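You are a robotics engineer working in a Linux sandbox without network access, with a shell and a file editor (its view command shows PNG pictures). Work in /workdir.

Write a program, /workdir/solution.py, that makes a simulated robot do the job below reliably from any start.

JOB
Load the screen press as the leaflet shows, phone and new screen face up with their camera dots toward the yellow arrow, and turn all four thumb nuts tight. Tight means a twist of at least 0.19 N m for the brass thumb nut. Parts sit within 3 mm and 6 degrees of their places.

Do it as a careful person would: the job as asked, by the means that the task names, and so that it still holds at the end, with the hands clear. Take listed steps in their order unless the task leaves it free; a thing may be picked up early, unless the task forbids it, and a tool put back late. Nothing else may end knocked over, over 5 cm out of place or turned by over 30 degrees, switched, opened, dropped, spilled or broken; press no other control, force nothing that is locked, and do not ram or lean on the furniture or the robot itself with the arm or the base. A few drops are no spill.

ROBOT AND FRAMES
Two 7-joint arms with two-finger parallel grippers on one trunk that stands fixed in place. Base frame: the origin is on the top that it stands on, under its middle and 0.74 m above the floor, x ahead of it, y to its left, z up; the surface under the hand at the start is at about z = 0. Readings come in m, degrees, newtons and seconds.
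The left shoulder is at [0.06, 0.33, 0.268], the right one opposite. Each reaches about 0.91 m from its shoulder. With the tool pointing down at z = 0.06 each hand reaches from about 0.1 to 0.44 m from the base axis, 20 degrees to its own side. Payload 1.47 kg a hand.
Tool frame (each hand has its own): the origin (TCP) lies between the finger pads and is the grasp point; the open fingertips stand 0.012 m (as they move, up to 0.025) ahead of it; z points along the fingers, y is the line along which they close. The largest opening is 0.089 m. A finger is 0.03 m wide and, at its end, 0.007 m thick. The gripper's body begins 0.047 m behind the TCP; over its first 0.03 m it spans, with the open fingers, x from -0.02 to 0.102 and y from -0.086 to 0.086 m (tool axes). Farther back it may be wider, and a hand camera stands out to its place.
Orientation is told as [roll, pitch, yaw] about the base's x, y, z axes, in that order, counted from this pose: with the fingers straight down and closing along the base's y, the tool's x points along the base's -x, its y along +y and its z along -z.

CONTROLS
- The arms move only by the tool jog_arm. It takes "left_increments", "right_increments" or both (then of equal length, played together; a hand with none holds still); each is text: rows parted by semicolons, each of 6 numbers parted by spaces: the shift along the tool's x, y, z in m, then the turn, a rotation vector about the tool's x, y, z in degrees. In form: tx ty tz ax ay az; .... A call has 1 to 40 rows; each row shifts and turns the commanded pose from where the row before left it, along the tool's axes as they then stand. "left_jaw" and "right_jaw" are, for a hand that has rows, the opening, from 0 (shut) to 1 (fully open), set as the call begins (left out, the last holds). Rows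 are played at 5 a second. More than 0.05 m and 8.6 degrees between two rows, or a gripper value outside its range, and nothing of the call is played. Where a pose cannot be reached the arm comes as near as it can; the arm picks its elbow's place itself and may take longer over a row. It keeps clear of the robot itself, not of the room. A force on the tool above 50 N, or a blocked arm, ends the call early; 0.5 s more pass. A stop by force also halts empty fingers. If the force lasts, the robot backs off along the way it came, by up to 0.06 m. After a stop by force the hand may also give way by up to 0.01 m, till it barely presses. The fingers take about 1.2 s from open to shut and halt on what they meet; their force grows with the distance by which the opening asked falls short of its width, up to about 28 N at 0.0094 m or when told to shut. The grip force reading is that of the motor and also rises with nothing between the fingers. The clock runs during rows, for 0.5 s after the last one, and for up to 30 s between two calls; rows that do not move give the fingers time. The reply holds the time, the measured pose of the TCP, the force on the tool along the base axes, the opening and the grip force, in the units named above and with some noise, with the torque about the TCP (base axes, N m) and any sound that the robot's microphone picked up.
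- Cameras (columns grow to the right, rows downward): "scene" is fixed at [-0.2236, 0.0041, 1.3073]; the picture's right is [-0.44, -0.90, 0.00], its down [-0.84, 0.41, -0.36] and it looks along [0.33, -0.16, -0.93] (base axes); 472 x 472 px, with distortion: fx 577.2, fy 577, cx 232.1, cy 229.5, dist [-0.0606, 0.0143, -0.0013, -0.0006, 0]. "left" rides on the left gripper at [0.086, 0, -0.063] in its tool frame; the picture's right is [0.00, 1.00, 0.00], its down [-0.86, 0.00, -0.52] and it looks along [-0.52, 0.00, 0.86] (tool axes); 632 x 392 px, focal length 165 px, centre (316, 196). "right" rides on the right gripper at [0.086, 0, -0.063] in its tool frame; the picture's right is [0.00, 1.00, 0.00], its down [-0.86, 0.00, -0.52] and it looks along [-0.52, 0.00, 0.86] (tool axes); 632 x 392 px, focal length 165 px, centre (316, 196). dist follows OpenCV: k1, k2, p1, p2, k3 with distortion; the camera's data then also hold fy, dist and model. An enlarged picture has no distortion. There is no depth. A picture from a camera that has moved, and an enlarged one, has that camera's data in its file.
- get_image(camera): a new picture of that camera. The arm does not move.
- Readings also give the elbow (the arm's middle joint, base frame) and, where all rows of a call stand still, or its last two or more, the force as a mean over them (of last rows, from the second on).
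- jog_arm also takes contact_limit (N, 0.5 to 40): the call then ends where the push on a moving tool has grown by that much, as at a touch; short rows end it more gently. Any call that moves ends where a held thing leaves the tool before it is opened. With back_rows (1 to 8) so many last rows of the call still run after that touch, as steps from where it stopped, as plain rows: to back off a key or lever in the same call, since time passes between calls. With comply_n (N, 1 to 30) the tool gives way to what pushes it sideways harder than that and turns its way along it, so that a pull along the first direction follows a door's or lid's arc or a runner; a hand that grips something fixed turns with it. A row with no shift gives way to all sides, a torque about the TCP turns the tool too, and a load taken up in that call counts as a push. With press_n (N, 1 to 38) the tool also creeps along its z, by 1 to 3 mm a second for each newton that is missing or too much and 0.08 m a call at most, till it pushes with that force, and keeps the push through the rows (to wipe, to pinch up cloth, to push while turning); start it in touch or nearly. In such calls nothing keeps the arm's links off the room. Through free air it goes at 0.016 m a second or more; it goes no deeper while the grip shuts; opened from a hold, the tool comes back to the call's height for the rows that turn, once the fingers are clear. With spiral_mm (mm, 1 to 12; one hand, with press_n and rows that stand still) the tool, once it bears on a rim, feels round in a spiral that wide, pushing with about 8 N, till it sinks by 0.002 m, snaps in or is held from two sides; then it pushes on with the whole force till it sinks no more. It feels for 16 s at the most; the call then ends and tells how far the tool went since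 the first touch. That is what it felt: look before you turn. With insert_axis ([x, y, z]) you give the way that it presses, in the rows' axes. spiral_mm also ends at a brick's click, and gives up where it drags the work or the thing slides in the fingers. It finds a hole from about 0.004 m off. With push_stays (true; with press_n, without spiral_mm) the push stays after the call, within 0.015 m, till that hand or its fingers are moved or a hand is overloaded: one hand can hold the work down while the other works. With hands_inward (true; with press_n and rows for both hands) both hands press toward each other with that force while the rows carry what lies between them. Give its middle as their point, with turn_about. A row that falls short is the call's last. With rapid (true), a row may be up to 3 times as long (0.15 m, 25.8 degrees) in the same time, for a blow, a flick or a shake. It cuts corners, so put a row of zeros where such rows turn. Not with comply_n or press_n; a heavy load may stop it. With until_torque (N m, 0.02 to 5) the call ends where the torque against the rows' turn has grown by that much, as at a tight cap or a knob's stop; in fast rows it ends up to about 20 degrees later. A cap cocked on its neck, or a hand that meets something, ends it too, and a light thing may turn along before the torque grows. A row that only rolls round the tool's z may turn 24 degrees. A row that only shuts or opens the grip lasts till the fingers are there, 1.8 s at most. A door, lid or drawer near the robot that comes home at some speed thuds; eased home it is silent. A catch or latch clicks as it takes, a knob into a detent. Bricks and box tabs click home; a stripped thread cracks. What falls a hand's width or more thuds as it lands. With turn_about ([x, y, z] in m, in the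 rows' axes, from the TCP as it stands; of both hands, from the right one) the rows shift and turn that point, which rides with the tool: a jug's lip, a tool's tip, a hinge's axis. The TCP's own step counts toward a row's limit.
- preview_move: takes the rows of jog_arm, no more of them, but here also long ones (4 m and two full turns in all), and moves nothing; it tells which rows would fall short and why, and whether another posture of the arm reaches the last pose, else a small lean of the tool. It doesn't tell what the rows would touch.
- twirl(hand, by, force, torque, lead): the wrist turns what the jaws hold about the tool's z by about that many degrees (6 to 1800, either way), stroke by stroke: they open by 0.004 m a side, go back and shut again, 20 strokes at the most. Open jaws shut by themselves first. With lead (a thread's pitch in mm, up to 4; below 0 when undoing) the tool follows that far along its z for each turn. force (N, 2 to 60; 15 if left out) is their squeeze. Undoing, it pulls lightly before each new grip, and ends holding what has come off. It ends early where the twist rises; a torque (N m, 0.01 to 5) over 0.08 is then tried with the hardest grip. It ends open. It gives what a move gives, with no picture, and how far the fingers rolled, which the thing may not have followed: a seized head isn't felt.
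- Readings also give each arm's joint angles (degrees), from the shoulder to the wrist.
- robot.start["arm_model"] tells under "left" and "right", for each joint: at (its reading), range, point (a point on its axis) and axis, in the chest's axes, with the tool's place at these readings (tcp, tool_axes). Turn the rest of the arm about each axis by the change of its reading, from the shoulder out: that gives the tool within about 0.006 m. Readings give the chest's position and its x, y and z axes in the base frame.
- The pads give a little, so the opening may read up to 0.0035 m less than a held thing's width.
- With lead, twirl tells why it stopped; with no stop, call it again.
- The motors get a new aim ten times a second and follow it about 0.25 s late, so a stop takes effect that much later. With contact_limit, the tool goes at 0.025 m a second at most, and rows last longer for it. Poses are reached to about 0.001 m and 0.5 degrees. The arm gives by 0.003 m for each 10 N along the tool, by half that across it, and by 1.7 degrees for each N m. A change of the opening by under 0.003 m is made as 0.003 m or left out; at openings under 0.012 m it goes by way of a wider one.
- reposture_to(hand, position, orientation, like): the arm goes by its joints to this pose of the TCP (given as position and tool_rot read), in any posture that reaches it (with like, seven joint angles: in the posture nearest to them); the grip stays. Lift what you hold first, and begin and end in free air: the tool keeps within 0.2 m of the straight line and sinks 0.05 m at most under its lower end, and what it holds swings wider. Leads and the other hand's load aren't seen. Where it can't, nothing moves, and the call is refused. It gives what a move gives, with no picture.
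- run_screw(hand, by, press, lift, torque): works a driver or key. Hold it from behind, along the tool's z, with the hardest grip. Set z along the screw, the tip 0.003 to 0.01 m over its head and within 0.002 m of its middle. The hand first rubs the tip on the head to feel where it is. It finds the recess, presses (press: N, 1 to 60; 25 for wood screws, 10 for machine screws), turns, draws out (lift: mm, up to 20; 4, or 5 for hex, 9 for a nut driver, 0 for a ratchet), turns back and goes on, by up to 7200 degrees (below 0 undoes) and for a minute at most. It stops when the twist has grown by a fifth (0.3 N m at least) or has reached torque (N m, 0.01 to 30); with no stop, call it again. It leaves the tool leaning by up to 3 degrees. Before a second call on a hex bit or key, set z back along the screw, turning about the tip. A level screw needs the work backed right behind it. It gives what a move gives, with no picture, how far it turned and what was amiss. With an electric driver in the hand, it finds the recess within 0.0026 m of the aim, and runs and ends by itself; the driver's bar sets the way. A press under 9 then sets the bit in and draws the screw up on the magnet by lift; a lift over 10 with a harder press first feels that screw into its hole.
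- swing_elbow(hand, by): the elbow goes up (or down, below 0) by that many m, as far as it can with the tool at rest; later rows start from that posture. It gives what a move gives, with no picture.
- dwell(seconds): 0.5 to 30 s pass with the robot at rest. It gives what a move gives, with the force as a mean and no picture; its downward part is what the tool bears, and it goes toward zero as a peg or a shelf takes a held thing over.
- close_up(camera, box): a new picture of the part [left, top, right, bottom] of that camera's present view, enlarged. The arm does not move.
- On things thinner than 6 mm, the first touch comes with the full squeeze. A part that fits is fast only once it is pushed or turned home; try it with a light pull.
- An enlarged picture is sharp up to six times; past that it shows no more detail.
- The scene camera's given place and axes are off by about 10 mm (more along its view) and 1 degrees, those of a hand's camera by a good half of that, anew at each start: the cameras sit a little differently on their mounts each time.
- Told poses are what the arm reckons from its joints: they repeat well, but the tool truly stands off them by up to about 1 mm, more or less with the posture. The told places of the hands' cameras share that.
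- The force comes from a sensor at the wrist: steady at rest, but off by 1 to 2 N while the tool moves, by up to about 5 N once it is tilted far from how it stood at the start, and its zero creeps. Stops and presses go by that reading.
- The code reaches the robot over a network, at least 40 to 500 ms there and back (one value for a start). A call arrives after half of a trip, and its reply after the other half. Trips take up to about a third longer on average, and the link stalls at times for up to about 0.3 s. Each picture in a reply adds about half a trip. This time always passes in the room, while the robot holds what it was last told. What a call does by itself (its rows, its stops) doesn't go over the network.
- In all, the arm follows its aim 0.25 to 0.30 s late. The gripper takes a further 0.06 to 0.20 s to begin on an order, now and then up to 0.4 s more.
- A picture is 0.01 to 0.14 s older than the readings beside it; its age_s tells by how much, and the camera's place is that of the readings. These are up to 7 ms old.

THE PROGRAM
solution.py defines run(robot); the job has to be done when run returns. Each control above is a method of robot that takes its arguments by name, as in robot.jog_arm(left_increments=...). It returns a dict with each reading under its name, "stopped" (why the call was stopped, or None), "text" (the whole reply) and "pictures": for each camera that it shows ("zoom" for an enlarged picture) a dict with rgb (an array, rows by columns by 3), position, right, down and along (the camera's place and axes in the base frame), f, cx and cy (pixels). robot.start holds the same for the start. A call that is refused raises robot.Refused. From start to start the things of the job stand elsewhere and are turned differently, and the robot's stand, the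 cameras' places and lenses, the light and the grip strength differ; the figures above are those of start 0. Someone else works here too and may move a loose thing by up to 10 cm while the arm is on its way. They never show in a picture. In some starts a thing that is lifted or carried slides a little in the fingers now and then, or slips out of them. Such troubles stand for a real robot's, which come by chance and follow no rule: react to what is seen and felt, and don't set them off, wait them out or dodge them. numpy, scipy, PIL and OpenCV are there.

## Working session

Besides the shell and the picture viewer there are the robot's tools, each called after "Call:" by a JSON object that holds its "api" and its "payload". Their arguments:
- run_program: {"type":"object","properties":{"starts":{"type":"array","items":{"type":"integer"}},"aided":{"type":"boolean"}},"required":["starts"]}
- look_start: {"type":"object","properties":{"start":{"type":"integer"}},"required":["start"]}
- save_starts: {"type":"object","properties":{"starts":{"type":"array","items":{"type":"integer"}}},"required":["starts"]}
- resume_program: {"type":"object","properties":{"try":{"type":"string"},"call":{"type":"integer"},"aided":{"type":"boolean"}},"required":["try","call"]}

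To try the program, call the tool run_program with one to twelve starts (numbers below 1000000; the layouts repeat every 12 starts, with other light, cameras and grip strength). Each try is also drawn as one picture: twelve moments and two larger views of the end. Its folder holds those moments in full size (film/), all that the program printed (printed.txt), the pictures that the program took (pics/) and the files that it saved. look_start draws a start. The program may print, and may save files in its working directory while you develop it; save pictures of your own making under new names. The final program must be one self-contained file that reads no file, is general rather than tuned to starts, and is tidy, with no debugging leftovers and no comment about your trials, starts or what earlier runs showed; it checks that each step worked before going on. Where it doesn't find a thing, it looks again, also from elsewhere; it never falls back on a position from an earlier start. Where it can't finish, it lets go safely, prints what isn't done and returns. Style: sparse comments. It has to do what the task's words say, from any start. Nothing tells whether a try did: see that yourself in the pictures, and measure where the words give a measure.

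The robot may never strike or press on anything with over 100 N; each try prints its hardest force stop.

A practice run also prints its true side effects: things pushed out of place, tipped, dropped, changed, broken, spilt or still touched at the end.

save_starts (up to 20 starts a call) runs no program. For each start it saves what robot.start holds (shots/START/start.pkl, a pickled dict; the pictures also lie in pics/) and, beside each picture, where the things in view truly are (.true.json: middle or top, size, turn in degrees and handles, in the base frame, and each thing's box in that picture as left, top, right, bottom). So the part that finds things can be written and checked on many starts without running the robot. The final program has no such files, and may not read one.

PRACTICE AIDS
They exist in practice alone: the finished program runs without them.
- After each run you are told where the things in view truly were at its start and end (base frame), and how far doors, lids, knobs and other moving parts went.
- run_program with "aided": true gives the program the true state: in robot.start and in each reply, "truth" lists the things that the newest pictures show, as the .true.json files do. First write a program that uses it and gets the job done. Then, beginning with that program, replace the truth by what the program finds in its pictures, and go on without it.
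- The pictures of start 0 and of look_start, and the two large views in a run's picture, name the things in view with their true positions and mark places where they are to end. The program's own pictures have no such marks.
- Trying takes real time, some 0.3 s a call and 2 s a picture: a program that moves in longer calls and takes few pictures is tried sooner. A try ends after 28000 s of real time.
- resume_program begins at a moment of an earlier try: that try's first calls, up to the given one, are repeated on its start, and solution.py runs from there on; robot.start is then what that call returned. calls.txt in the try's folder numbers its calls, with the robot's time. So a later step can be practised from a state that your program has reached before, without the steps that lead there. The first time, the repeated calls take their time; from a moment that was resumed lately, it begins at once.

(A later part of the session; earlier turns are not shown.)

Call:
{"api": "run_program", "payload": {"starts": [71,72,73,74,75,76,77,78,79,80,81,82], "aided": true}}

```text
start 71: the program ran to its end; ended at 1748 s after 1133 calls; force stops 0; side effects: none; picture: runs/036_start71/film.png
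truly, at the start (base frame, m): blue bed mat middle [0.177, -0.055, 0.015], turned -90.0 degrees; purple phone body middle [0.177, 0.035, 0.017], turned -90.0 degrees; new glass screen middle [0.192, -0.302, 0.014], turned -90.0 degrees; yellow cushion pad middle [0.192, -0.392, 0.015], turned -90.0 degrees; silver pressure plate middle [0.192, -0.482, 0.017], turned -90.0 degrees; red stop peg middle [0.396, -0.201, 0.016], turned -71.0 degrees; white spacer sleeve middle [0.368, -0.135, 0.012], turned -15.0 degrees; red stop peg middle [0.401, 0.182, 0.016], turned 76.0 degrees; white spacer sleeve middle [0.271, 0.162, 0.012], turned -125.0 degrees; red stop peg middle [0.175, 0.109, 0.016], turned -71.0 degrees; white spacer sleeve middle [0.219, 0.148, 0.012], turned -3.0 degrees; red stop peg middle [0.396, -0.01, 0.016], turned 108.0 degrees; white spacer sleeve middle [0.366, -0.199, 0.012], turned 76.0 degrees; green cross bar middle [0.35, -0.328, 0.017], turned -89.0 degrees; green cross bar middle [0.392, -0.327, 0.017], turned -89.0 degrees; brass thumb nut middle [0.081, -0.146, 0.007], turned 148.0 degrees
truly, at the end (base frame, m): blue bed mat middle [0.233, -0.173, 0.018], turned -90.0 degrees; purple phone body middle [0.232, -0.171, 0.023], turned -90.0 degrees; new glass screen middle [0.233, -0.173, 0.028], turned -90.0 degrees; yellow cushion pad middle [0.234, -0.173, 0.031], turned -90.0 degrees; silver pressure plate middle [0.234, -0.174, 0.037], turned -89.0 degrees; red stop peg middle [0.165, -0.19, 0.022], turned -65.0 degrees; white spacer sleeve middle [0.278, -0.221, 0.028], turned 156.0 degrees; red stop peg middle [0.299, -0.154, 0.022], turned 27.0 degrees; white spacer sleeve middle [0.277, -0.123, 0.028], turned -135.0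 degrees; white spacer sleeve middle [0.186, -0.123, 0.028], turned -5.0 degrees; red stop peg middle [0.206, -0.206, 0.022], turned -144.0 degrees; white spacer sleeve middle [0.187, -0.221, 0.028], turned -87.0 degrees; green cross bar middle [0.187, -0.173, 0.045], turned -91.0 degrees; green cross bar middle [0.276, -0.172, 0.045], turned -90.0 degrees; orange job token middle [0.151, -0.131, 0.019], turned -33.0 degrees; brass thumb nut middle [0.277, -0.123, 0.061], turned 108.0 degrees
SLID 2.1 0.002
LOST phone [0.1777 0.0349 0.125 ]
LOST cushion pad [ 0.2315 -0.1726  0.1249]
LOST pressure plate [ 0.2578 -0.4046  0.1252]
LOST white sleeve [0.229  0.0472 0.126 ]
LOST job token [0.3074 0.2877 0.168 ]
Counter({'forced drop': 5, 'the right arm fell short': 1})

start 72: the program ran to its end; ended at 2177 s after 1304 calls; force stops 0; side effects: none; picture: runs/036_start72/film.png
truly, at the start (base frame, m): blue bed mat middle [0.158, -0.048, 0.015], turned -97.0 degrees; purple phone body middle [0.169, 0.041, 0.017], turned -97.0 degrees; new glass screen middle [0.204, -0.288, 0.014], turned -88.0 degrees; yellow cushion pad middle [0.207, -0.378, 0.015], turned -88.0 degrees; silver pressure plate middle [0.209, -0.468, 0.017], turned -88.0 degrees; red stop peg middle [0.144, 0.192, 0.016], turned 143.0 degrees; white spacer sleeve middle [0.41, 0.131, 0.012], turned -44.0 degrees; red stop peg middle [0.35, 0.111, 0.016], turned 143.0 degrees; white spacer sleeve middle [0.367, -0.12, 0.012], turned -63.0 degrees; red stop peg middle [0.41, 0.028, 0.016], turned -141.0 degrees; white spacer sleeve middle [0.397, -0.194, 0.012], turned 171.0 degrees; white spacer sleeve middle [0.284, 0.131, 0.012], turned 174.0 degrees; green cross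 bar middle [0.311, -0.332, 0.017], turned -90.0 degrees; green cross bar middle [0.353, -0.332, 0.017], turned -90.0 degrees; orange job token middle [0.187, 0.144, 0.016], turned -82.0 degrees; brass thumb nut middle [0.171, -0.568, 0.007], turned -131.0 degrees
truly, at the end (base frame, m): blue bed mat middle [0.231, -0.173, 0.018], turned -89.0 degrees; purple phone body middle [0.231, -0.172, 0.023], turned -90.0 degrees; new glass screen middle [0.231, -0.172, 0.028], turned -90.0 degrees; yellow cushion pad middle [0.24, -0.194, 0.047], turned -90.0 degrees; silver pressure plate middle [0.266, -0.387, 0.02], turned -30.0 degrees; red stop peg middle [0.298, -0.154, 0.022], turned 135.0 degrees; white spacer sleeve middle [0.41, 0.131, 0.012], turned -44.0 degrees; red stop peg middle [0.258, -0.139, 0.022], turned 17.0 degrees; white spacer sleeve middle [0.367, -0.12, 0.012], turned -63.0 degrees; red stop peg middle [0.206, -0.206, 0.022], turned -116.0 degrees; white spacer sleeve middle [0.397, -0.194, 0.012], turned 171.0 degrees; red stop peg middle [0.165, -0.19, 0.022], turned -148.0 degrees; white spacer sleeve middle [0.284, 0.131, 0.012], turned 174.0 degrees; green cross bar middle [0.311, -0.332, 0.017], turned -90.0 degrees; green cross bar middle [0.353, -0.332, 0.017], turned -90.0 degrees; orange job token middle [0.187, 0.144, 0.016], turned -82.0 degrees
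LOST red peg [ 0.3258 -0.1076  0.1258]
LOST bed mat [ 0.2341 -0.1727  0.1243]
LOST phone [0.1695 0.0407 0.125 ]
LOST cushion pad [ 0.2324 -0.1725  0.1256]
GIVEN UP red peg
GIVEN UP bed mat
GIVEN UP phone
GIVEN UP new screen
GIVEN UP cushion pad
LOST pressure plate [ 0.272  -0.3692  0.1254]
Stopped: cap. Not done: 1 x pressure plate, 4 x white sleeve, 2 x cross bar, 4 x thumb nut, 1 x job token.
Counter({'there is no way to grip the cushion pad': 6, 'forced drop': 5})

start 73: the program ran to its end; ended at 2139 s after 1303 calls; force stops 0; side effects: none; picture: runs/036_start73/film.png
truly, at the start (base frame, m): blue bed mat middle [0.18, -0.038, 0.015], turned -77.0 degrees; purple phone body middle [0.16, 0.05, 0.017], turned -77.0 degrees; new glass screen middle [0.191, -0.292, 0.014], turned -89.0 degrees; yellow cushion pad middle [0.192, -0.382, 0.015], turned -89.0 degrees; silver pressure plate middle [0.193, -0.472, 0.017], turned -89.0 degrees; red stop peg middle [0.287, 0.178, 0.016], turned 96.0 degrees; white spacer sleeve middle [0.399, 0.088, 0.012], turned 40.0 degrees; red stop peg middle [0.367, -0.127, 0.016], turned -165.0 degrees; white spacer sleeve middle [0.231, 0.165, 0.012], turned 122.0 degrees; red stop peg middle [0.304, 0.118, 0.016], turned 75.0 degrees; white spacer sleeve middle [0.334, 0.153, 0.012], turned -42.0 degrees; red stop peg middle [0.409, -0.086, 0.016], turned 143.0 degrees; white spacer sleeve middle [0.387, -0.187, 0.012], turned -34.0 degrees; green cross bar middle [0.298, -0.343, 0.017], turned -91.0 degrees; green cross bar middle [0.34, -0.343, 0.017], turned -91.0 degrees; orange job token middle [0.146, 0.139, 0.016], turned -92.0 degrees
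truly, at the end (base frame, m): blue bed mat middle [0.232, -0.172, 0.018], turned -90.0 degrees; purple phone body middle [0.232, -0.172, 0.023], turned -90.0 degrees; new glass screen middle [0.23, -0.172, 0.028], turned -90.0 degrees; yellow cushion pad middle [0.231, -0.172, 0.031], turned -89.0 degrees; silver pressure plate middle [0.232, -0.173, 0.037], turned -89.0 degrees; red stop peg middle [0.299, -0.154, 0.022], turned 66.0 degrees; white spacer sleeve middle [0.187, -0.221, 0.028], turned 155.0 degrees; red stop peg middle [0.165, -0.19, 0.022], turned -123.0 degrees; white spacer sleeve middle [0.187, -0.123, 0.028], turned 76.0 degrees; red stop peg middle [0.258, -0.138, 0.022], turned -17.0 degrees; white spacer sleeve middle [0.278, -0.221, 0.028], turned 74.0 degrees; white spacer sleeve middle [0.277, -0.124, 0.028], turned -79.0 degrees; green cross bar middle [0.276, -0.171, 0.045], turned -90.0 degrees; green cross bar middle [0.187, -0.172, 0.045], turned -90.0 degrees; orange job token middle [0.204, 0.156, 0.003], turned -70.0 degrees; brass thumb nut middle [0.187, -0.221, 0.061], turned 171.0 degrees
LOST red peg [ 0.2946 -0.1361  0.1249]
LOST red peg [ 0.2504 -0.1758  0.1251]
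LOST red peg [0.3037 0.1173 0.1248]
LOST white sleeve [ 0.3481 -0.1828  0.125 ]
LOST thumb nut [ 0.2504 -0.5728  0.1251]
LOST thumb nut [ 0.2776 -0.2215  0.1407]
LOST thumb nut [ 0.3311 -0.174   0.1352]
LOST job token [0.2259 0.1728 0.142 ]
Stopped: cap. Not done: 1 x job token.
Counter({'forced drop': 8, 'there is no way to grip the white sleeve': 6})

start 74: the program ran to its end; ended at 1918 s after 1335 calls; force stops 0; side effects: none; picture: runs/036_start74/film.png
truly, at the start (base frame, m): blue bed mat middle [0.192, -0.042, 0.015], turned -90.0 degrees; purple phone body middle [0.192, 0.048, 0.017], turned -90.0 degrees; new glass screen middle [0.196, -0.318, 0.014], turned -91.0 degrees; yellow cushion pad middle [0.194, -0.408, 0.015], turned -91.0 degrees; silver pressure plate middle [0.192, -0.498, 0.017], turned -91.0 degrees; white spacer sleeve middle [0.197, 0.182, 0.012], turned -122.0 degrees; white spacer sleeve middle [0.143, 0.258, 0.012], turned -56.0 degrees; red stop peg middle [0.437, 0.121, 0.016], turned 4.0 degrees; white spacer sleeve middle [0.406, 0.068, 0.012], turned 43.0 degrees; white spacer sleeve middle [0.374, -0.219, 0.012], turned -68.0 degrees; green cross bar middle [0.309, -0.321, 0.017], turned -94.0 degrees; green cross bar middle [0.351, -0.324, 0.017], turned -94.0 degrees; orange job token middle [0.082, 0.068, 0.016], turned -107.0 degrees; brass thumb nut middle [0.437, -0.381, 0.007], turned 83.0 degrees; brass thumb nut middle [-0.013, -0.218, 0.007], turned -101.0 degrees; brass thumb nut middle [0.323, -0.437, 0.012], turned 121.0 degrees
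truly, at the end (base frame, m): blue bed mat middle [0.232, -0.173, 0.018], turned -90.0 degrees; purple phone body middle [0.232, -0.172, 0.023], turned -90.0 degrees; new glass screen middle [0.232, -0.171, 0.028], turned -90.0 degrees; yellow cushion pad middle [0.234, -0.171, 0.031], turned -90.0 degrees; silver pressure plate middle [0.232, -0.172, 0.037], turned -90.0 degrees; red stop peg middle [0.258, -0.138, 0.022], turned 117.0 degrees; white spacer sleeve middle [0.277, -0.221, 0.028], turned -145.0 degrees; red stop peg middle [0.165, -0.19, 0.022], turned 51.0 degrees; white spacer sleeve middle [0.187, -0.122, 0.028], turned -128.0 degrees; white spacer sleeve middle [0.187, -0.221, 0.028], turned 156.0 degrees; red stop peg middle [0.206, -0.206, 0.022], turned -36.0 degrees; white spacer sleeve middle [0.277, -0.123, 0.028], turned -43.0 degrees; green cross bar middle [0.188, -0.171, 0.045], turned -90.0 degrees; green cross bar middle [0.277, -0.173, 0.045], turned 89.0 degrees; orange job token middle [0.082, 0.068, 0.016], turned -107.0 degrees; brass thumb nut middle [0.356, -0.166, 0.007], turned 157.0 degrees
LOST red peg [0.4366 0.1207 0.1251]
LOST new screen [ 0.2133 -0.317   0.1247]
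LOST cushion pad [ 0.2307 -0.1713  0.125 ]
LOST cross bar [ 0.2626 -0.206   0.1249]
SLID 7.1 0.004
SLID -6.4 0.002
LOST thumb nut [ 0.2613 -0.1427  0.1368]
Stopped: cap. Not done: 1 x thumb nut, 1 x job token.
Counter({'forced drop': 5, 'the fingers meet something beside the cros': 3})

start 75: the program ran to its end; ended at 1992 s after 1337 calls; force stops 0; side effects: none; picture: runs/036_start75/film.png
truly, at the start (base frame, m): blue bed mat middle [0.149, -0.043, 0.015], turned -99.0 degrees; purple phone body middle [0.164, 0.046, 0.017], turned -99.0 degrees; new glass screen middle [0.185, -0.285, 0.014], turned -90.0 degrees; yellow cushion pad middle [0.185, -0.375, 0.015], turned -90.0 degrees; silver pressure plate middle [0.186, -0.465, 0.017], turned -90.0 degrees; red stop peg middle [0.397, -0.095, 0.016], turned -47.0 degrees; white spacer sleeve middle [0.436, 0.146, 0.012], turned 135.0 degrees; red stop peg middle [0.401, -0.257, 0.016], turned 118.0 degrees; white spacer sleeve middle [0.271, -0.058, 0.012], turned -147.0 degrees; red stop peg middle [0.415, 0.008, 0.016], turned -9.0 degrees; white spacer sleeve middle [0.314, 0.219, 0.012], turned 121.0 degrees; red stop peg middle [0.402, 0.06, 0.016], turned -92.0 degrees; white spacer sleeve middle [0.4, -0.148, 0.012], turned -17.0 degrees; green cross bar middle [0.296, -0.334, 0.017], turned -86.0 degrees; green cross bar middle [0.337, -0.331, 0.017], turned -86.0 degrees; orange job token middle [0.343, 0.159, 0.016], turned -80.0 degrees
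truly, at the end (base frame, m): blue bed mat middle [0.204, -0.154, 0.03], turned -86.0 degrees; purple phone body middle [0.15, -0.044, 0.017], turned -99.0 degrees; new glass screen middle [0.185, -0.285, 0.014], turned -90.0 degrees; yellow cushion pad middle [0.185, -0.375, 0.015], turned -90.0 degrees; silver pressure plate middle [0.186, -0.465, 0.017], turned -90.0 degrees; red stop peg middle [0.206, -0.206, 0.022], turned -95.0 degrees; white spacer sleeve middle [0.436, 0.146, 0.012], turned 135.0 degrees; red stop peg middle [0.165, -0.19, 0.022], turned 172.0 degrees; white spacer sleeve middle [0.271, -0.058, 0.012], turned -147.0 degrees; red stop peg middle [0.299, -0.154, 0.022], turned 149.0 degrees; white spacer sleeve middle [0.314, 0.219, 0.012], turned 121.0 degrees; red stop peg middle [0.257, -0.138, 0.022], turned 173.0 degrees; white spacer sleeve middle [0.4, -0.148, 0.012], turned -17.0 degrees; green cross bar middle [0.296, -0.334, 0.017], turned -86.0 degrees; green cross bar middle [0.337, -0.331, 0.017], turned -86.0 degrees; orange job token middle [0.343, 0.159, 0.016], turned -80.0 degrees
LOST red peg [ 0.2069 -0.1829  0.1249]
LOST red peg [ 0.2077 -0.206   0.1245]
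LOST red peg [0.4143 0.0085 0.1244]
LOST bed mat [ 0.2316 -0.1715  0.126 ]
GIVEN UP red peg
GIVEN UP bed mat
Stopped: cap. Not done: 1 x phone, 1 x new screen, 1 x cushion pad, 1 x pressure plate, 4 x white sleeve, 2 x cross bar, 4 x thumb nut, 1 x job token.
Counter({'there is no way to grip the bed mat': 6, 'the phone does not go in': 5, 'forced drop': 4})

start 76: the program ran to its end; ended at 1991 s after 1305 calls; force stops 0; side effects: none; picture: runs/036_start76/film.png
truly, at the start (base frame, m): blue bed mat middle [0.192, -0.042, 0.015], turned -90.0 degrees; purple phone body middle [0.192, 0.048, 0.017], turned -90.0 degrees; new glass screen middle [0.195, -0.319, 0.014], turned -88.0 degrees; yellow cushion pad middle [0.198, -0.409, 0.015], turned -88.0 degrees; silver pressure plate middle [0.201, -0.498, 0.017], turned -88.0 degrees; red stop peg middle [0.355, -0.1, 0.016], turned 157.0 degrees; white spacer sleeve middle [0.001, -0.093, 0.012], turned 72.0 degrees; red stop peg middle [0.453, 0.07, 0.016], turned 65.0 degrees; white spacer sleeve middle [0.4, 0.111, 0.012], turned 138.0 degrees; red stop peg middle [0.377, -0.147, 0.016], turned -130.0 degrees; white spacer sleeve middle [0.23, 0.201, 0.012], turned -171.0 degrees; red stop peg middle [0.193, 0.211, 0.016], turned -45.0 degrees; white spacer sleeve middle [0.408, -0.127, 0.012], turned -102.0 degrees; green cross bar middle [0.32, -0.329, 0.017], turned -84.0 degrees; green cross bar middle [0.362, -0.324, 0.017], turned -84.0 degrees; orange job token middle [0.14, 0.151, 0.016], turned -80.0 degrees
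truly, at the end (base frame, m): blue bed mat middle [0.232, -0.169, 0.018], turned -94.0 degrees; purple phone body middle [0.232, -0.172, 0.023], turned -90.0 degrees; new glass screen middle [0.232, -0.171, 0.028], turned -92.0 degrees; yellow cushion pad middle [0.232, -0.171, 0.031], turned -91.0 degrees; silver pressure plate middle [0.233, -0.171, 0.037], turned -91.0 degrees; red stop peg middle [0.258, -0.138, 0.022], turned -142.0 degrees; white spacer sleeve middle [0.308, -0.198, 0.028], turned 18.0 degrees; red stop peg middle [0.206, -0.206, 0.022], turned 6.0 degrees; white spacer sleeve middle [0.4, 0.111, 0.012], turned 138.0 degrees; red stop peg middle [0.165, -0.19, 0.022], turned -111.0 degrees; white spacer sleeve middle [0.23, 0.201, 0.012], turned -171.0 degrees; red stop peg middle [0.299, -0.154, 0.022], turned -66.0 degrees; white spacer sleeve middle [0.187, -0.221, 0.028], turned 23.0 degrees; green cross bar middle [0.32, -0.329, 0.017], turned -84.0 degrees; green cross bar middle [0.362, -0.324, 0.017], turned -84.0 degrees; orange job token middle [0.14, 0.151, 0.016], turned -80.0 degrees
LOST red peg [ 0.3542 -0.1013  0.1247]
LOST bed mat [ 0.2313 -0.1723  0.1253]
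GIVEN UP red peg
GIVEN UP bed mat
LOST white sleeve [ 0.3138 -0.22    0.1557]
Stopped: cap. Not done: 3 x white sleeve, 2 x cross bar, 4 x thumb nut, 1 x job token.
Counter({'there is no way to grip the bed mat': 6, 'the phone does not go in': 5, 'forced drop': 3, 'the fingers do not close on the bed mat': 1})

start 77: the program ran to its end; ended at 2536 s after 1311 calls; force stops 0; side effects: none; picture: runs/036_start77/film.png
truly, at the start (base frame, m): blue bed mat middle [0.194, -0.057, 0.015], turned -88.0 degrees; purple phone body middle [0.191, 0.033, 0.017], turned -88.0 degrees; new glass screen middle [0.192, -0.302, 0.014], turned -90.0 degrees; yellow cushion pad middle [0.192, -0.392, 0.015], turned -90.0 degrees; silver pressure plate middle [0.192, -0.482, 0.017], turned -90.0 degrees; white spacer sleeve middle [0.391, -0.243, 0.012], turned 28.0 degrees; red stop peg middle [0.369, -0.142, 0.016], turned 75.0 degrees; white spacer sleeve middle [0.088, 0.098, 0.012], turned 96.0 degrees; red stop peg middle [0.355, -0.211, 0.016], turned -55.0 degrees; white spacer sleeve middle [0.339, 0.095, 0.017], turned 125.0 degrees; red stop peg middle [0.306, -0.078, 0.016], turned 171.0 degrees; white spacer sleeve middle [0.41, -0.29, 0.012], turned -179.0 degrees; green cross bar middle [0.311, -0.332, 0.017], turned -90.0 degrees; green cross bar middle [0.353, -0.332, 0.017], turned -90.0 degrees; orange job token middle [0.289, 0.165, 0.016], turned -98.0 degrees; brass thumb nut middle [0.304, -0.584, 0.007], turned -133.0 degrees
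truly, at the end (base frame, m): blue bed mat middle [0.231, -0.171, 0.018], turned -90.0 degrees; purple phone body middle [0.233, -0.173, 0.023], turned -98.0 degrees; new glass screen middle [0.231, -0.204, 0.042], turned -90.0 degrees; yellow cushion pad middle [0.232, -0.171, 0.029], turned -97.0 degrees; silver pressure plate middle [0.192, -0.482, 0.017], turned -90.0 degrees; red stop peg middle [0.206, -0.204, 0.022], turned 26.0 degrees; white spacer sleeve middle [0.391, -0.243, 0.012], turned 28.0 degrees; red stop peg middle [0.258, -0.138, 0.022], turned -100.0 degrees; white spacer sleeve middle [0.088, 0.098, 0.012], turned 96.0 degrees; red stop peg middle [0.165, -0.19, 0.022], turned -13.0 degrees; white spacer sleeve middle [0.339, 0.095, 0.017], turned 125.0 degrees; red stop peg middle [0.3, -0.153, 0.022], turned 157.0 degrees; white spacer sleeve middle [0.41, -0.29, 0.012], turned -179.0 degrees; green cross bar middle [0.311, -0.332, 0.017], turned -90.0 degrees; green cross bar middle [0.353, -0.332, 0.017], turned -90.0 degrees; orange job token middle [0.289, 0.165, 0.016], turned -98.0 degrees
LOST red peg [ 0.2819 -0.1368  0.1242]
LOST new screen [ 0.2365 -0.198   0.1248]
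GIVEN UP bed mat
GIVEN UP new screen
LOST cushion pad [ 0.2463 -0.3204  0.1253]
LOST cushion pad [ 0.2318 -0.1729  0.0665]
GIVEN UP phone
Stopped: cap. Not done: 1 x cushion pad, 1 x pressure plate, 4 x white sleeve, 2 x cross bar, 4 x thumb nut, 1 x job token.
Counter({'there is no way to grip the new screen': 6, 'the fingers meet something beside the cush': 5, 'the left arm fell short': 4, 'forced drop': 3, 'the fingers do not close on the bed mat': 1, 'stopped in row 3 (left hand): the held thi': 1, 'the fingers do not close on the cushion pa': 1})

start 78: the program ran to its end; ended at 2013 s after 1306 calls; force stops 0; side effects: none; picture: runs/036_start78/film.png
truly, at the start (base frame, m): blue bed mat middle [0.13, -0.029, 0.015], turned -95.0 degrees; purple phone body middle [0.137, 0.061, 0.017], turned -95.0 degrees; new glass screen middle [0.188, -0.299, 0.014], turned -88.0 degrees; yellow cushion pad middle [0.192, -0.389, 0.015], turned -88.0 degrees; silver pressure plate middle [0.196, -0.479, 0.017], turned -88.0 degrees; red stop peg middle [0.418, -0.008, 0.016], turned -38.0 degrees; white spacer sleeve middle [0.239, -0.008, 0.012], turned 97.0 degrees; red stop peg middle [0.422, -0.04, 0.016], turned 74.0 degrees; white spacer sleeve middle [0.405, 0.09, 0.012], turned 79.0 degrees; red stop peg middle [0.416, -0.251, 0.016], turned 66.0 degrees; white spacer sleeve middle [0.423, -0.317, 0.012], turned 174.0 degrees; red stop peg middle [0.408, -0.104, 0.016], turned -17.0 degrees; white spacer sleeve middle [0.134, 0.153, 0.012], turned 119.0 degrees; green cross bar middle [0.312, -0.363, 0.017], turned -85.0 degrees; green cross bar middle [0.353, -0.36, 0.017], turned -85.0 degrees; orange job token middle [0.252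, 0.124, 0.016], turned -108.0 degrees
truly, at the end (base frame, m): silver pressure plate middle [0.231, -0.172, 0.037], turned -90.0 degrees; red stop peg middle [0.258, -0.138, 0.022], turned -6.0 degrees; white spacer sleeve middle [0.277, -0.221, 0.028], turned -167.0 degrees; red stop peg middle [0.166, -0.19, 0.022], turned 104.0 degrees; white spacer sleeve middle [0.187, -0.221, 0.028], turned -54.0 degrees; red stop peg middle [0.206, -0.205, 0.022], turned 135.0 degrees; green cross bar middle [0.187, -0.171, 0.045], turned -91.0 degrees; green cross bar middle [0.278, -0.172, 0.045], turned -90.0 degrees; orange job token middle [0.283, 0.019, 0.006], turned 8.0 degrees; brass thumb nut middle [0.187, -0.221, 0.061], turned 143.0 degrees; brass thumb nut middle [0.277, -0.221, 0.061], turned -162.0 degrees; brass thumb nut middle [0.187, -0.123, 0.061], turned 163.0 degrees; clamp rest middle [0.338, -0.421, 0.007], turned -85.0 degrees; right layer rest middle [0.192, -0.389, 0.007], turned -88.0 degrees; token rest middle [0.252, 0.124, 0.009], turned -108.0 degrees; peg rest middle [0.333, 0.002, 0.008], turned -90.0 degrees
LOST red peg [ 0.2079 -0.205   0.124 ]
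LOST phone [ 0.1907 -0.0785  0.1253]
LOST new screen [ 0.234  -0.1711  0.1246]
SLID -4.8 0.004
LOST pressure plate [ 0.2793 -0.2904  0.125 ]
LOST white sleeve [0.2541 0.2031 0.1501]
LOST thumb nut [ 0.2802 -0.539   0.1792]
GIVEN UP thumb nut
LOST job token [0.2354 0.0072 0.1249]
Stopped: cap. Not done: 1 x job token.
Counter({'forced drop': 6, 'the fingers meet something beside the job ': 4, 'the white sleeve has moved': 1, 'the white sleeve is not where it was': 1, 'row 1 steps farther than a row can; nothin': 1})

start 79: the program ran to its end; ended at 2124 s after 1303 calls; force stops 0; side effects: none; picture: runs/036_start79/film.png
truly, at the start (base frame, m): blue bed mat middle [0.192, -0.042, 0.015], turned -90.0 degrees; purple phone body middle [0.192, 0.048, 0.017], turned -90.0 degrees; new glass screen middle [0.192, -0.302, 0.014], turned -90.0 degrees; yellow cushion pad middle [0.192, -0.392, 0.015], turned -90.0 degrees; silver pressure plate middle [0.192, -0.482, 0.017], turned -90.0 degrees; red stop peg middle [0.285, 0.121, 0.016], turned 177.0 degrees; white spacer sleeve middle [0.387, -0.215, 0.012], turned 132.0 degrees; red stop peg middle [0.207, 0.215, 0.016], turned 124.0 degrees; white spacer sleeve middle [0.084, -0.024, 0.012], turned 150.0 degrees; red stop peg middle [0.085, -0.226, 0.016], turned 0.0 degrees; white spacer sleeve middle [0.234, 0.117, 0.012], turned 165.0 degrees; red stop peg middle [0.071, 0.11, 0.016], turned -13.0 degrees; white spacer sleeve middle [0.412, 0.011, 0.012], turned 8.0 degrees; green cross bar middle [0.352, -0.326, 0.017], turned -104.0 degrees; green cross bar middle [0.393, -0.336, 0.017], turned -104.0 degrees; orange job token middle [0.279, 0.185, 0.016], turned -122.0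 degrees
truly, at the end (base frame, m): blue bed mat middle [0.232, -0.171, 0.018], turned -90.0 degrees; purple phone body middle [0.233, -0.172, 0.023], turned -90.0 degrees; new glass screen middle [0.234, -0.206, 0.043], turned -90.0 degrees; yellow cushion pad middle [0.23, -0.176, 0.034], turned -90.0 degrees; silver pressure plate middle [0.192, -0.482, 0.017], turned -90.0 degrees; red stop peg middle [0.258, -0.139, 0.022], turned 63.0 degrees; white spacer sleeve middle [0.387, -0.215, 0.012], turned 132.0 degrees; red stop peg middle [0.299, -0.154, 0.022], turned 96.0 degrees; white spacer sleeve middle [0.084, -0.024, 0.012], turned 150.0 degrees; white spacer sleeve middle [0.234, 0.117, 0.012], turned 165.0 degrees; white spacer sleeve middle [0.412, 0.011, 0.012], turned 8.0 degrees; green cross bar middle [0.352, -0.326, 0.017], turned -104.0 degrees; green cross bar middle [0.393, -0.336, 0.017], turned -104.0 degrees; orange job token middle [0.279, 0.185, 0.016], turned -122.0 degrees; brass thumb nut middle [0.024, -0.197, 0.007], turned -19.0 degrees; brass thumb nut middle [0.062, -0.522, 0.007], turned -110.0 degrees
LOST bed mat [ 0.1935 -0.0407  0.1249]
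LOST phone [ 0.2332 -0.1719  0.1249]
LOST new screen [ 0.2322 -0.1739  0.0683]
GIVEN UP bed mat
GIVEN UP new screen
LOST cushion pad [ 0.2318 -0.1728  0.067 ]
GIVEN UP red peg
GIVEN UP red peg
GIVEN UP phone
Stopped: cap. Not done: 1 x cushion pad, 1 x pressure plate, 4 x white sleeve, 2 x cross bar, 4 x thumb nut, 1 x job token.
Counter({'there is no way to grip the new screen': 6, 'the fingers meet something beside the cush': 6, 'forced drop': 2, 'stopped in row 3 (right hand): the held th': 2, 'the fingers meet something beside the bed ': 1})

start 80: the program ran to its end; ended at 2142 s after 1324 calls; force stops 0; side effects: none; picture: runs/036_start80/film.png
truly, at the start (base frame, m): blue bed mat middle [0.166, -0.048, 0.015], turned -98.0 degrees; purple phone body middle [0.178, 0.041, 0.017], turned -98.0 degrees; new glass screen middle [0.192, -0.302, 0.014], turned -90.0 degrees; yellow cushion pad middle [0.192, -0.392, 0.015], turned -90.0 degrees; silver pressure plate middle [0.192, -0.482, 0.017], turned -90.0 degrees; red stop peg middle [0.406, -0.195, 0.016], turned 41.0 degrees; red stop peg middle [0.393, -0.227, 0.016], turned 47.0 degrees; white spacer sleeve middle [0.396, -0.096, 0.012], turned 115.0 degrees; red stop peg middle [0.325, 0.104, 0.021], turned 5.0 degrees; white spacer sleeve middle [0.366, -0.174, 0.012], turned 102.0 degrees; red stop peg middle [0.42, -0.346, 0.016], turned 39.0 degrees; white spacer sleeve middle [0.467, 0.035, 0.012], turned 154.0 degrees; green cross bar middle [0.31, -0.324, 0.017], turned -90.0 degrees; green cross bar middle [0.352, -0.323, 0.017], turned -90.0 degrees; orange job token middle [0.219, 0.169, 0.016], turned -95.0 degrees; brass thumb nut middle [0.311, -0.548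, 0.007], turned -179.0 degrees
truly, at the end (base frame, m): blue bed mat middle [0.232, -0.172, 0.018], turned -90.0 degrees; purple phone body middle [0.233, -0.171, 0.023], turned -90.0 degrees; new glass screen middle [0.234, -0.171, 0.028], turned -90.0 degrees; yellow cushion pad middle [0.234, -0.171, 0.031], turned -90.0 degrees; silver pressure plate middle [0.235, -0.171, 0.037], turned -90.0 degrees; red stop peg middle [0.258, -0.138, 0.022], turned 83.0 degrees; red stop peg middle [0.393, -0.227, 0.016], turned 47.0 degrees; white spacer sleeve middle [0.277, -0.22, 0.028], turned -93.0 degrees; red stop peg middle [0.206, -0.206, 0.022], turned -85.0 degrees; white spacer sleeve middle [0.188, -0.221, 0.028], turned -108.0 degrees; red stop peg middle [0.165, -0.19, 0.022], turned 92.0 degrees; white spacer sleeve middle [0.467, 0.035, 0.012], turned 154.0 degrees; green cross bar middle [0.278, -0.172, 0.045], turned -90.0 degrees; green cross bar middle [0.188, -0.171, 0.045], turned -90.0 degrees; orange job token middle [0.219, 0.169, 0.016], turned -95.0 degrees; brass thumb nut middle [0.277, -0.221, 0.061], turned 136.0 degrees
GIVEN UP red peg
LOST new screen [ 0.2353 -0.2424  0.125 ]
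LOST cushion pad [ 0.2033 -0.3921  0.1253]
LOST white sleeve [0.2223 0.2514 0.125 ]
GIVEN UP white sleeve
LOST cross bar [ 0.1884 -0.1698  0.1252]
LOST thumb nut [ 0.2305 -0.1477  0.1379]
LOST thumb nut [ 0.3462 -0.1439  0.1242]
LOST thumb nut [ 0.2797 -0.1214  0.1395]
Stopped: cap. Not done: 1 x thumb nut, 1 x job token.
Counter({'forced drop': 6, 'there is no way to grip the white sleeve': 6, 'stopped in row 6 (right hand): the held th': 1})

start 81: the program ran to its end; ended at 1924 s after 1213 calls; force stops 0; side effects: none; picture: runs/036_start81/film.png
truly, at the start (base frame, m): blue bed mat middle [0.192, -0.042, 0.015], turned -90.0 degrees; purple phone body middle [0.192, 0.048, 0.017], turned -90.0 degrees; new glass screen middle [0.192, -0.302, 0.014], turned -90.0 degrees; yellow cushion pad middle [0.192, -0.392, 0.015], turned -90.0 degrees; silver pressure plate middle [0.192, -0.482, 0.017], turned -90.0 degrees; red stop peg middle [0.379, -0.145, 0.016], turned -96.0 degrees; white spacer sleeve middle [0.399, -0.049, 0.017], turned 103.0 degrees; red stop peg middle [0.284, 0.137, 0.016], turned 170.0 degrees; white spacer sleeve middle [0.408, -0.181, 0.012], turned -119.0 degrees; red stop peg middle [0.367, -0.112, 0.016], turned 49.0 degrees; white spacer sleeve middle [0.028, -0.139, 0.012], turned -2.0 degrees; white spacer sleeve middle [0.057, -0.193, 0.012], turned -172.0 degrees; green cross bar middle [0.305, -0.324, 0.017], turned -85.0 degrees; green cross bar middle [0.346, -0.32, 0.017], turned -85.0 degrees; orange job token middle [0.226, 0.181, 0.016], turned -92.0 degrees; brass thumb nut middle [0.463, -0.414, 0.007], turned -146.0 degrees
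truly, at the end (base frame, m): blue bed mat middle [0.233, -0.172, 0.018], turned -90.0 degrees; purple phone body middle [0.233, -0.172, 0.023], turned -90.0 degrees; new glass screen middle [0.233, -0.17, 0.028], turned -90.0 degrees; yellow cushion pad middle [0.234, -0.172, 0.031], turned -90.0 degrees; silver pressure plate middle [0.231, -0.172, 0.037], turned 90.0 degrees; red stop peg middle [0.166, -0.19, 0.022], turned -72.0 degrees; white spacer sleeve middle [0.188, -0.123, 0.028], turned 138.0 degrees; red stop peg middle [0.258, -0.138, 0.022], turned 63.0 degrees; white spacer sleeve middle [0.187, -0.222, 0.028], turned 93.0 degrees; red stop peg middle [0.206, -0.206, 0.022], turned 46.0 degrees; white spacer sleeve middle [0.277, -0.221, 0.028], turned 87.0 degrees; white spacer sleeve middle [0.271, -0.278, 0.007], turned -169.0 degrees; green cross bar middle [0.187, -0.173, 0.045], turned -90.0 degrees; green cross bar middle [0.276, -0.173, 0.045], turned -90.0 degrees; orange job token middle [0.152, -0.13, 0.019], turned -57.0 degrees; brass thumb nut middle [0.187, -0.221, 0.061], turned -122.0 degrees
LOST cushion pad [ 0.2497 -0.3091  0.1253]
LOST cushion pad [ 0.23   -0.1722  0.1237]
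LOST white sleeve [ 0.237  -0.1989  0.1252]
Counter({'the fingers meet something beside the whit': 6, 'forced drop': 2, 'stopped in row 21 (right hand): the held t': 1, 'the thumb nut has moved': 1})

start 82: the program ran to its end; ended at 1997 s after 1139 calls; force stops 0; side effects: none; picture: runs/036_start82/film.png
truly, at the start (base frame, m): blue bed mat middle [0.195, -0.041, 0.015], turned -91.0 degrees; purple phone body middle [0.198, 0.049, 0.017], turned -91.0 degrees; new glass screen middle [0.195, -0.295, 0.014], turned -92.0 degrees; yellow cushion pad middle [0.192, -0.384, 0.015], turned -92.0 degrees; silver pressure plate middle [0.188, -0.474, 0.017], turned -92.0 degrees; white spacer sleeve middle [0.099, -0.069, 0.012], turned 10.0 degrees; red stop peg middle [0.298, 0.224, 0.016], turned -61.0 degrees; white spacer sleeve middle [0.041, 0.109, 0.012], turned -167.0 degrees; red stop peg middle [0.332, 0.119, 0.016], turned 155.0 degrees; white spacer sleeve middle [0.405, 0.084, 0.012], turned 166.0 degrees; green cross bar middle [0.303, -0.337, 0.017], turned -90.0 degrees; green cross bar middle [0.345, -0.337, 0.017], turned -90.0 degrees; orange job token middle [0.295, 0.174, 0.016], turned -78.0 degrees; brass thumb nut middle [0.398, -0.523, 0.007], turned 166.0 degrees; brass thumb nut middle [0.294, -0.577, 0.007], turned 69.0 degrees; brass thumb nut middle [0.133, -0.579, 0.007], turned 55.0 degrees
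truly, at the end (base frame, m): blue bed mat middle [0.232, -0.172, 0.018], turned -90.0 degrees; purple phone body middle [0.233, -0.171, 0.023], turned -90.0 degrees; new glass screen middle [0.232, -0.171, 0.028], turned -90.0 degrees; yellow cushion pad middle [0.232, -0.171, 0.031], turned -90.0 degrees; silver pressure plate middle [0.232, -0.171, 0.037], turned -90.0 degrees; red stop peg middle [0.206, -0.206, 0.022], turned 119.0 degrees; white spacer sleeve middle [0.186, -0.221, 0.028], turned 171.0 degrees; red stop peg middle [0.299, -0.154, 0.022], turned -93.0 degrees; white spacer sleeve middle [0.187, -0.123, 0.028], turned 132.0 degrees; red stop peg middle [0.258, -0.138, 0.022], turned 45.0 degrees; red stop peg middle [0.165, -0.19, 0.022], turned 129.0 degrees; white spacer sleeve middle [0.277, -0.222, 0.028], turned -133.0 degrees; green cross bar middle [0.277, -0.171, 0.045], turned -90.0 degrees; green cross bar middle [0.188, -0.171, 0.045], turned -90.0 degrees; orange job token middle [0.153, -0.13, 0.019], turned -78.0 degrees; brass thumb nut middle [0.187, -0.123, 0.061], turned -148.0 degrees
LOST phone [ 0.2199 -0.0461  0.1251]
LOST cross bar [ 0.3454 -0.3362  0.1254]
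LOST thumb nut [ 0.2054 -0.1252  0.1391]
Counter({'forced drop': 3})
```

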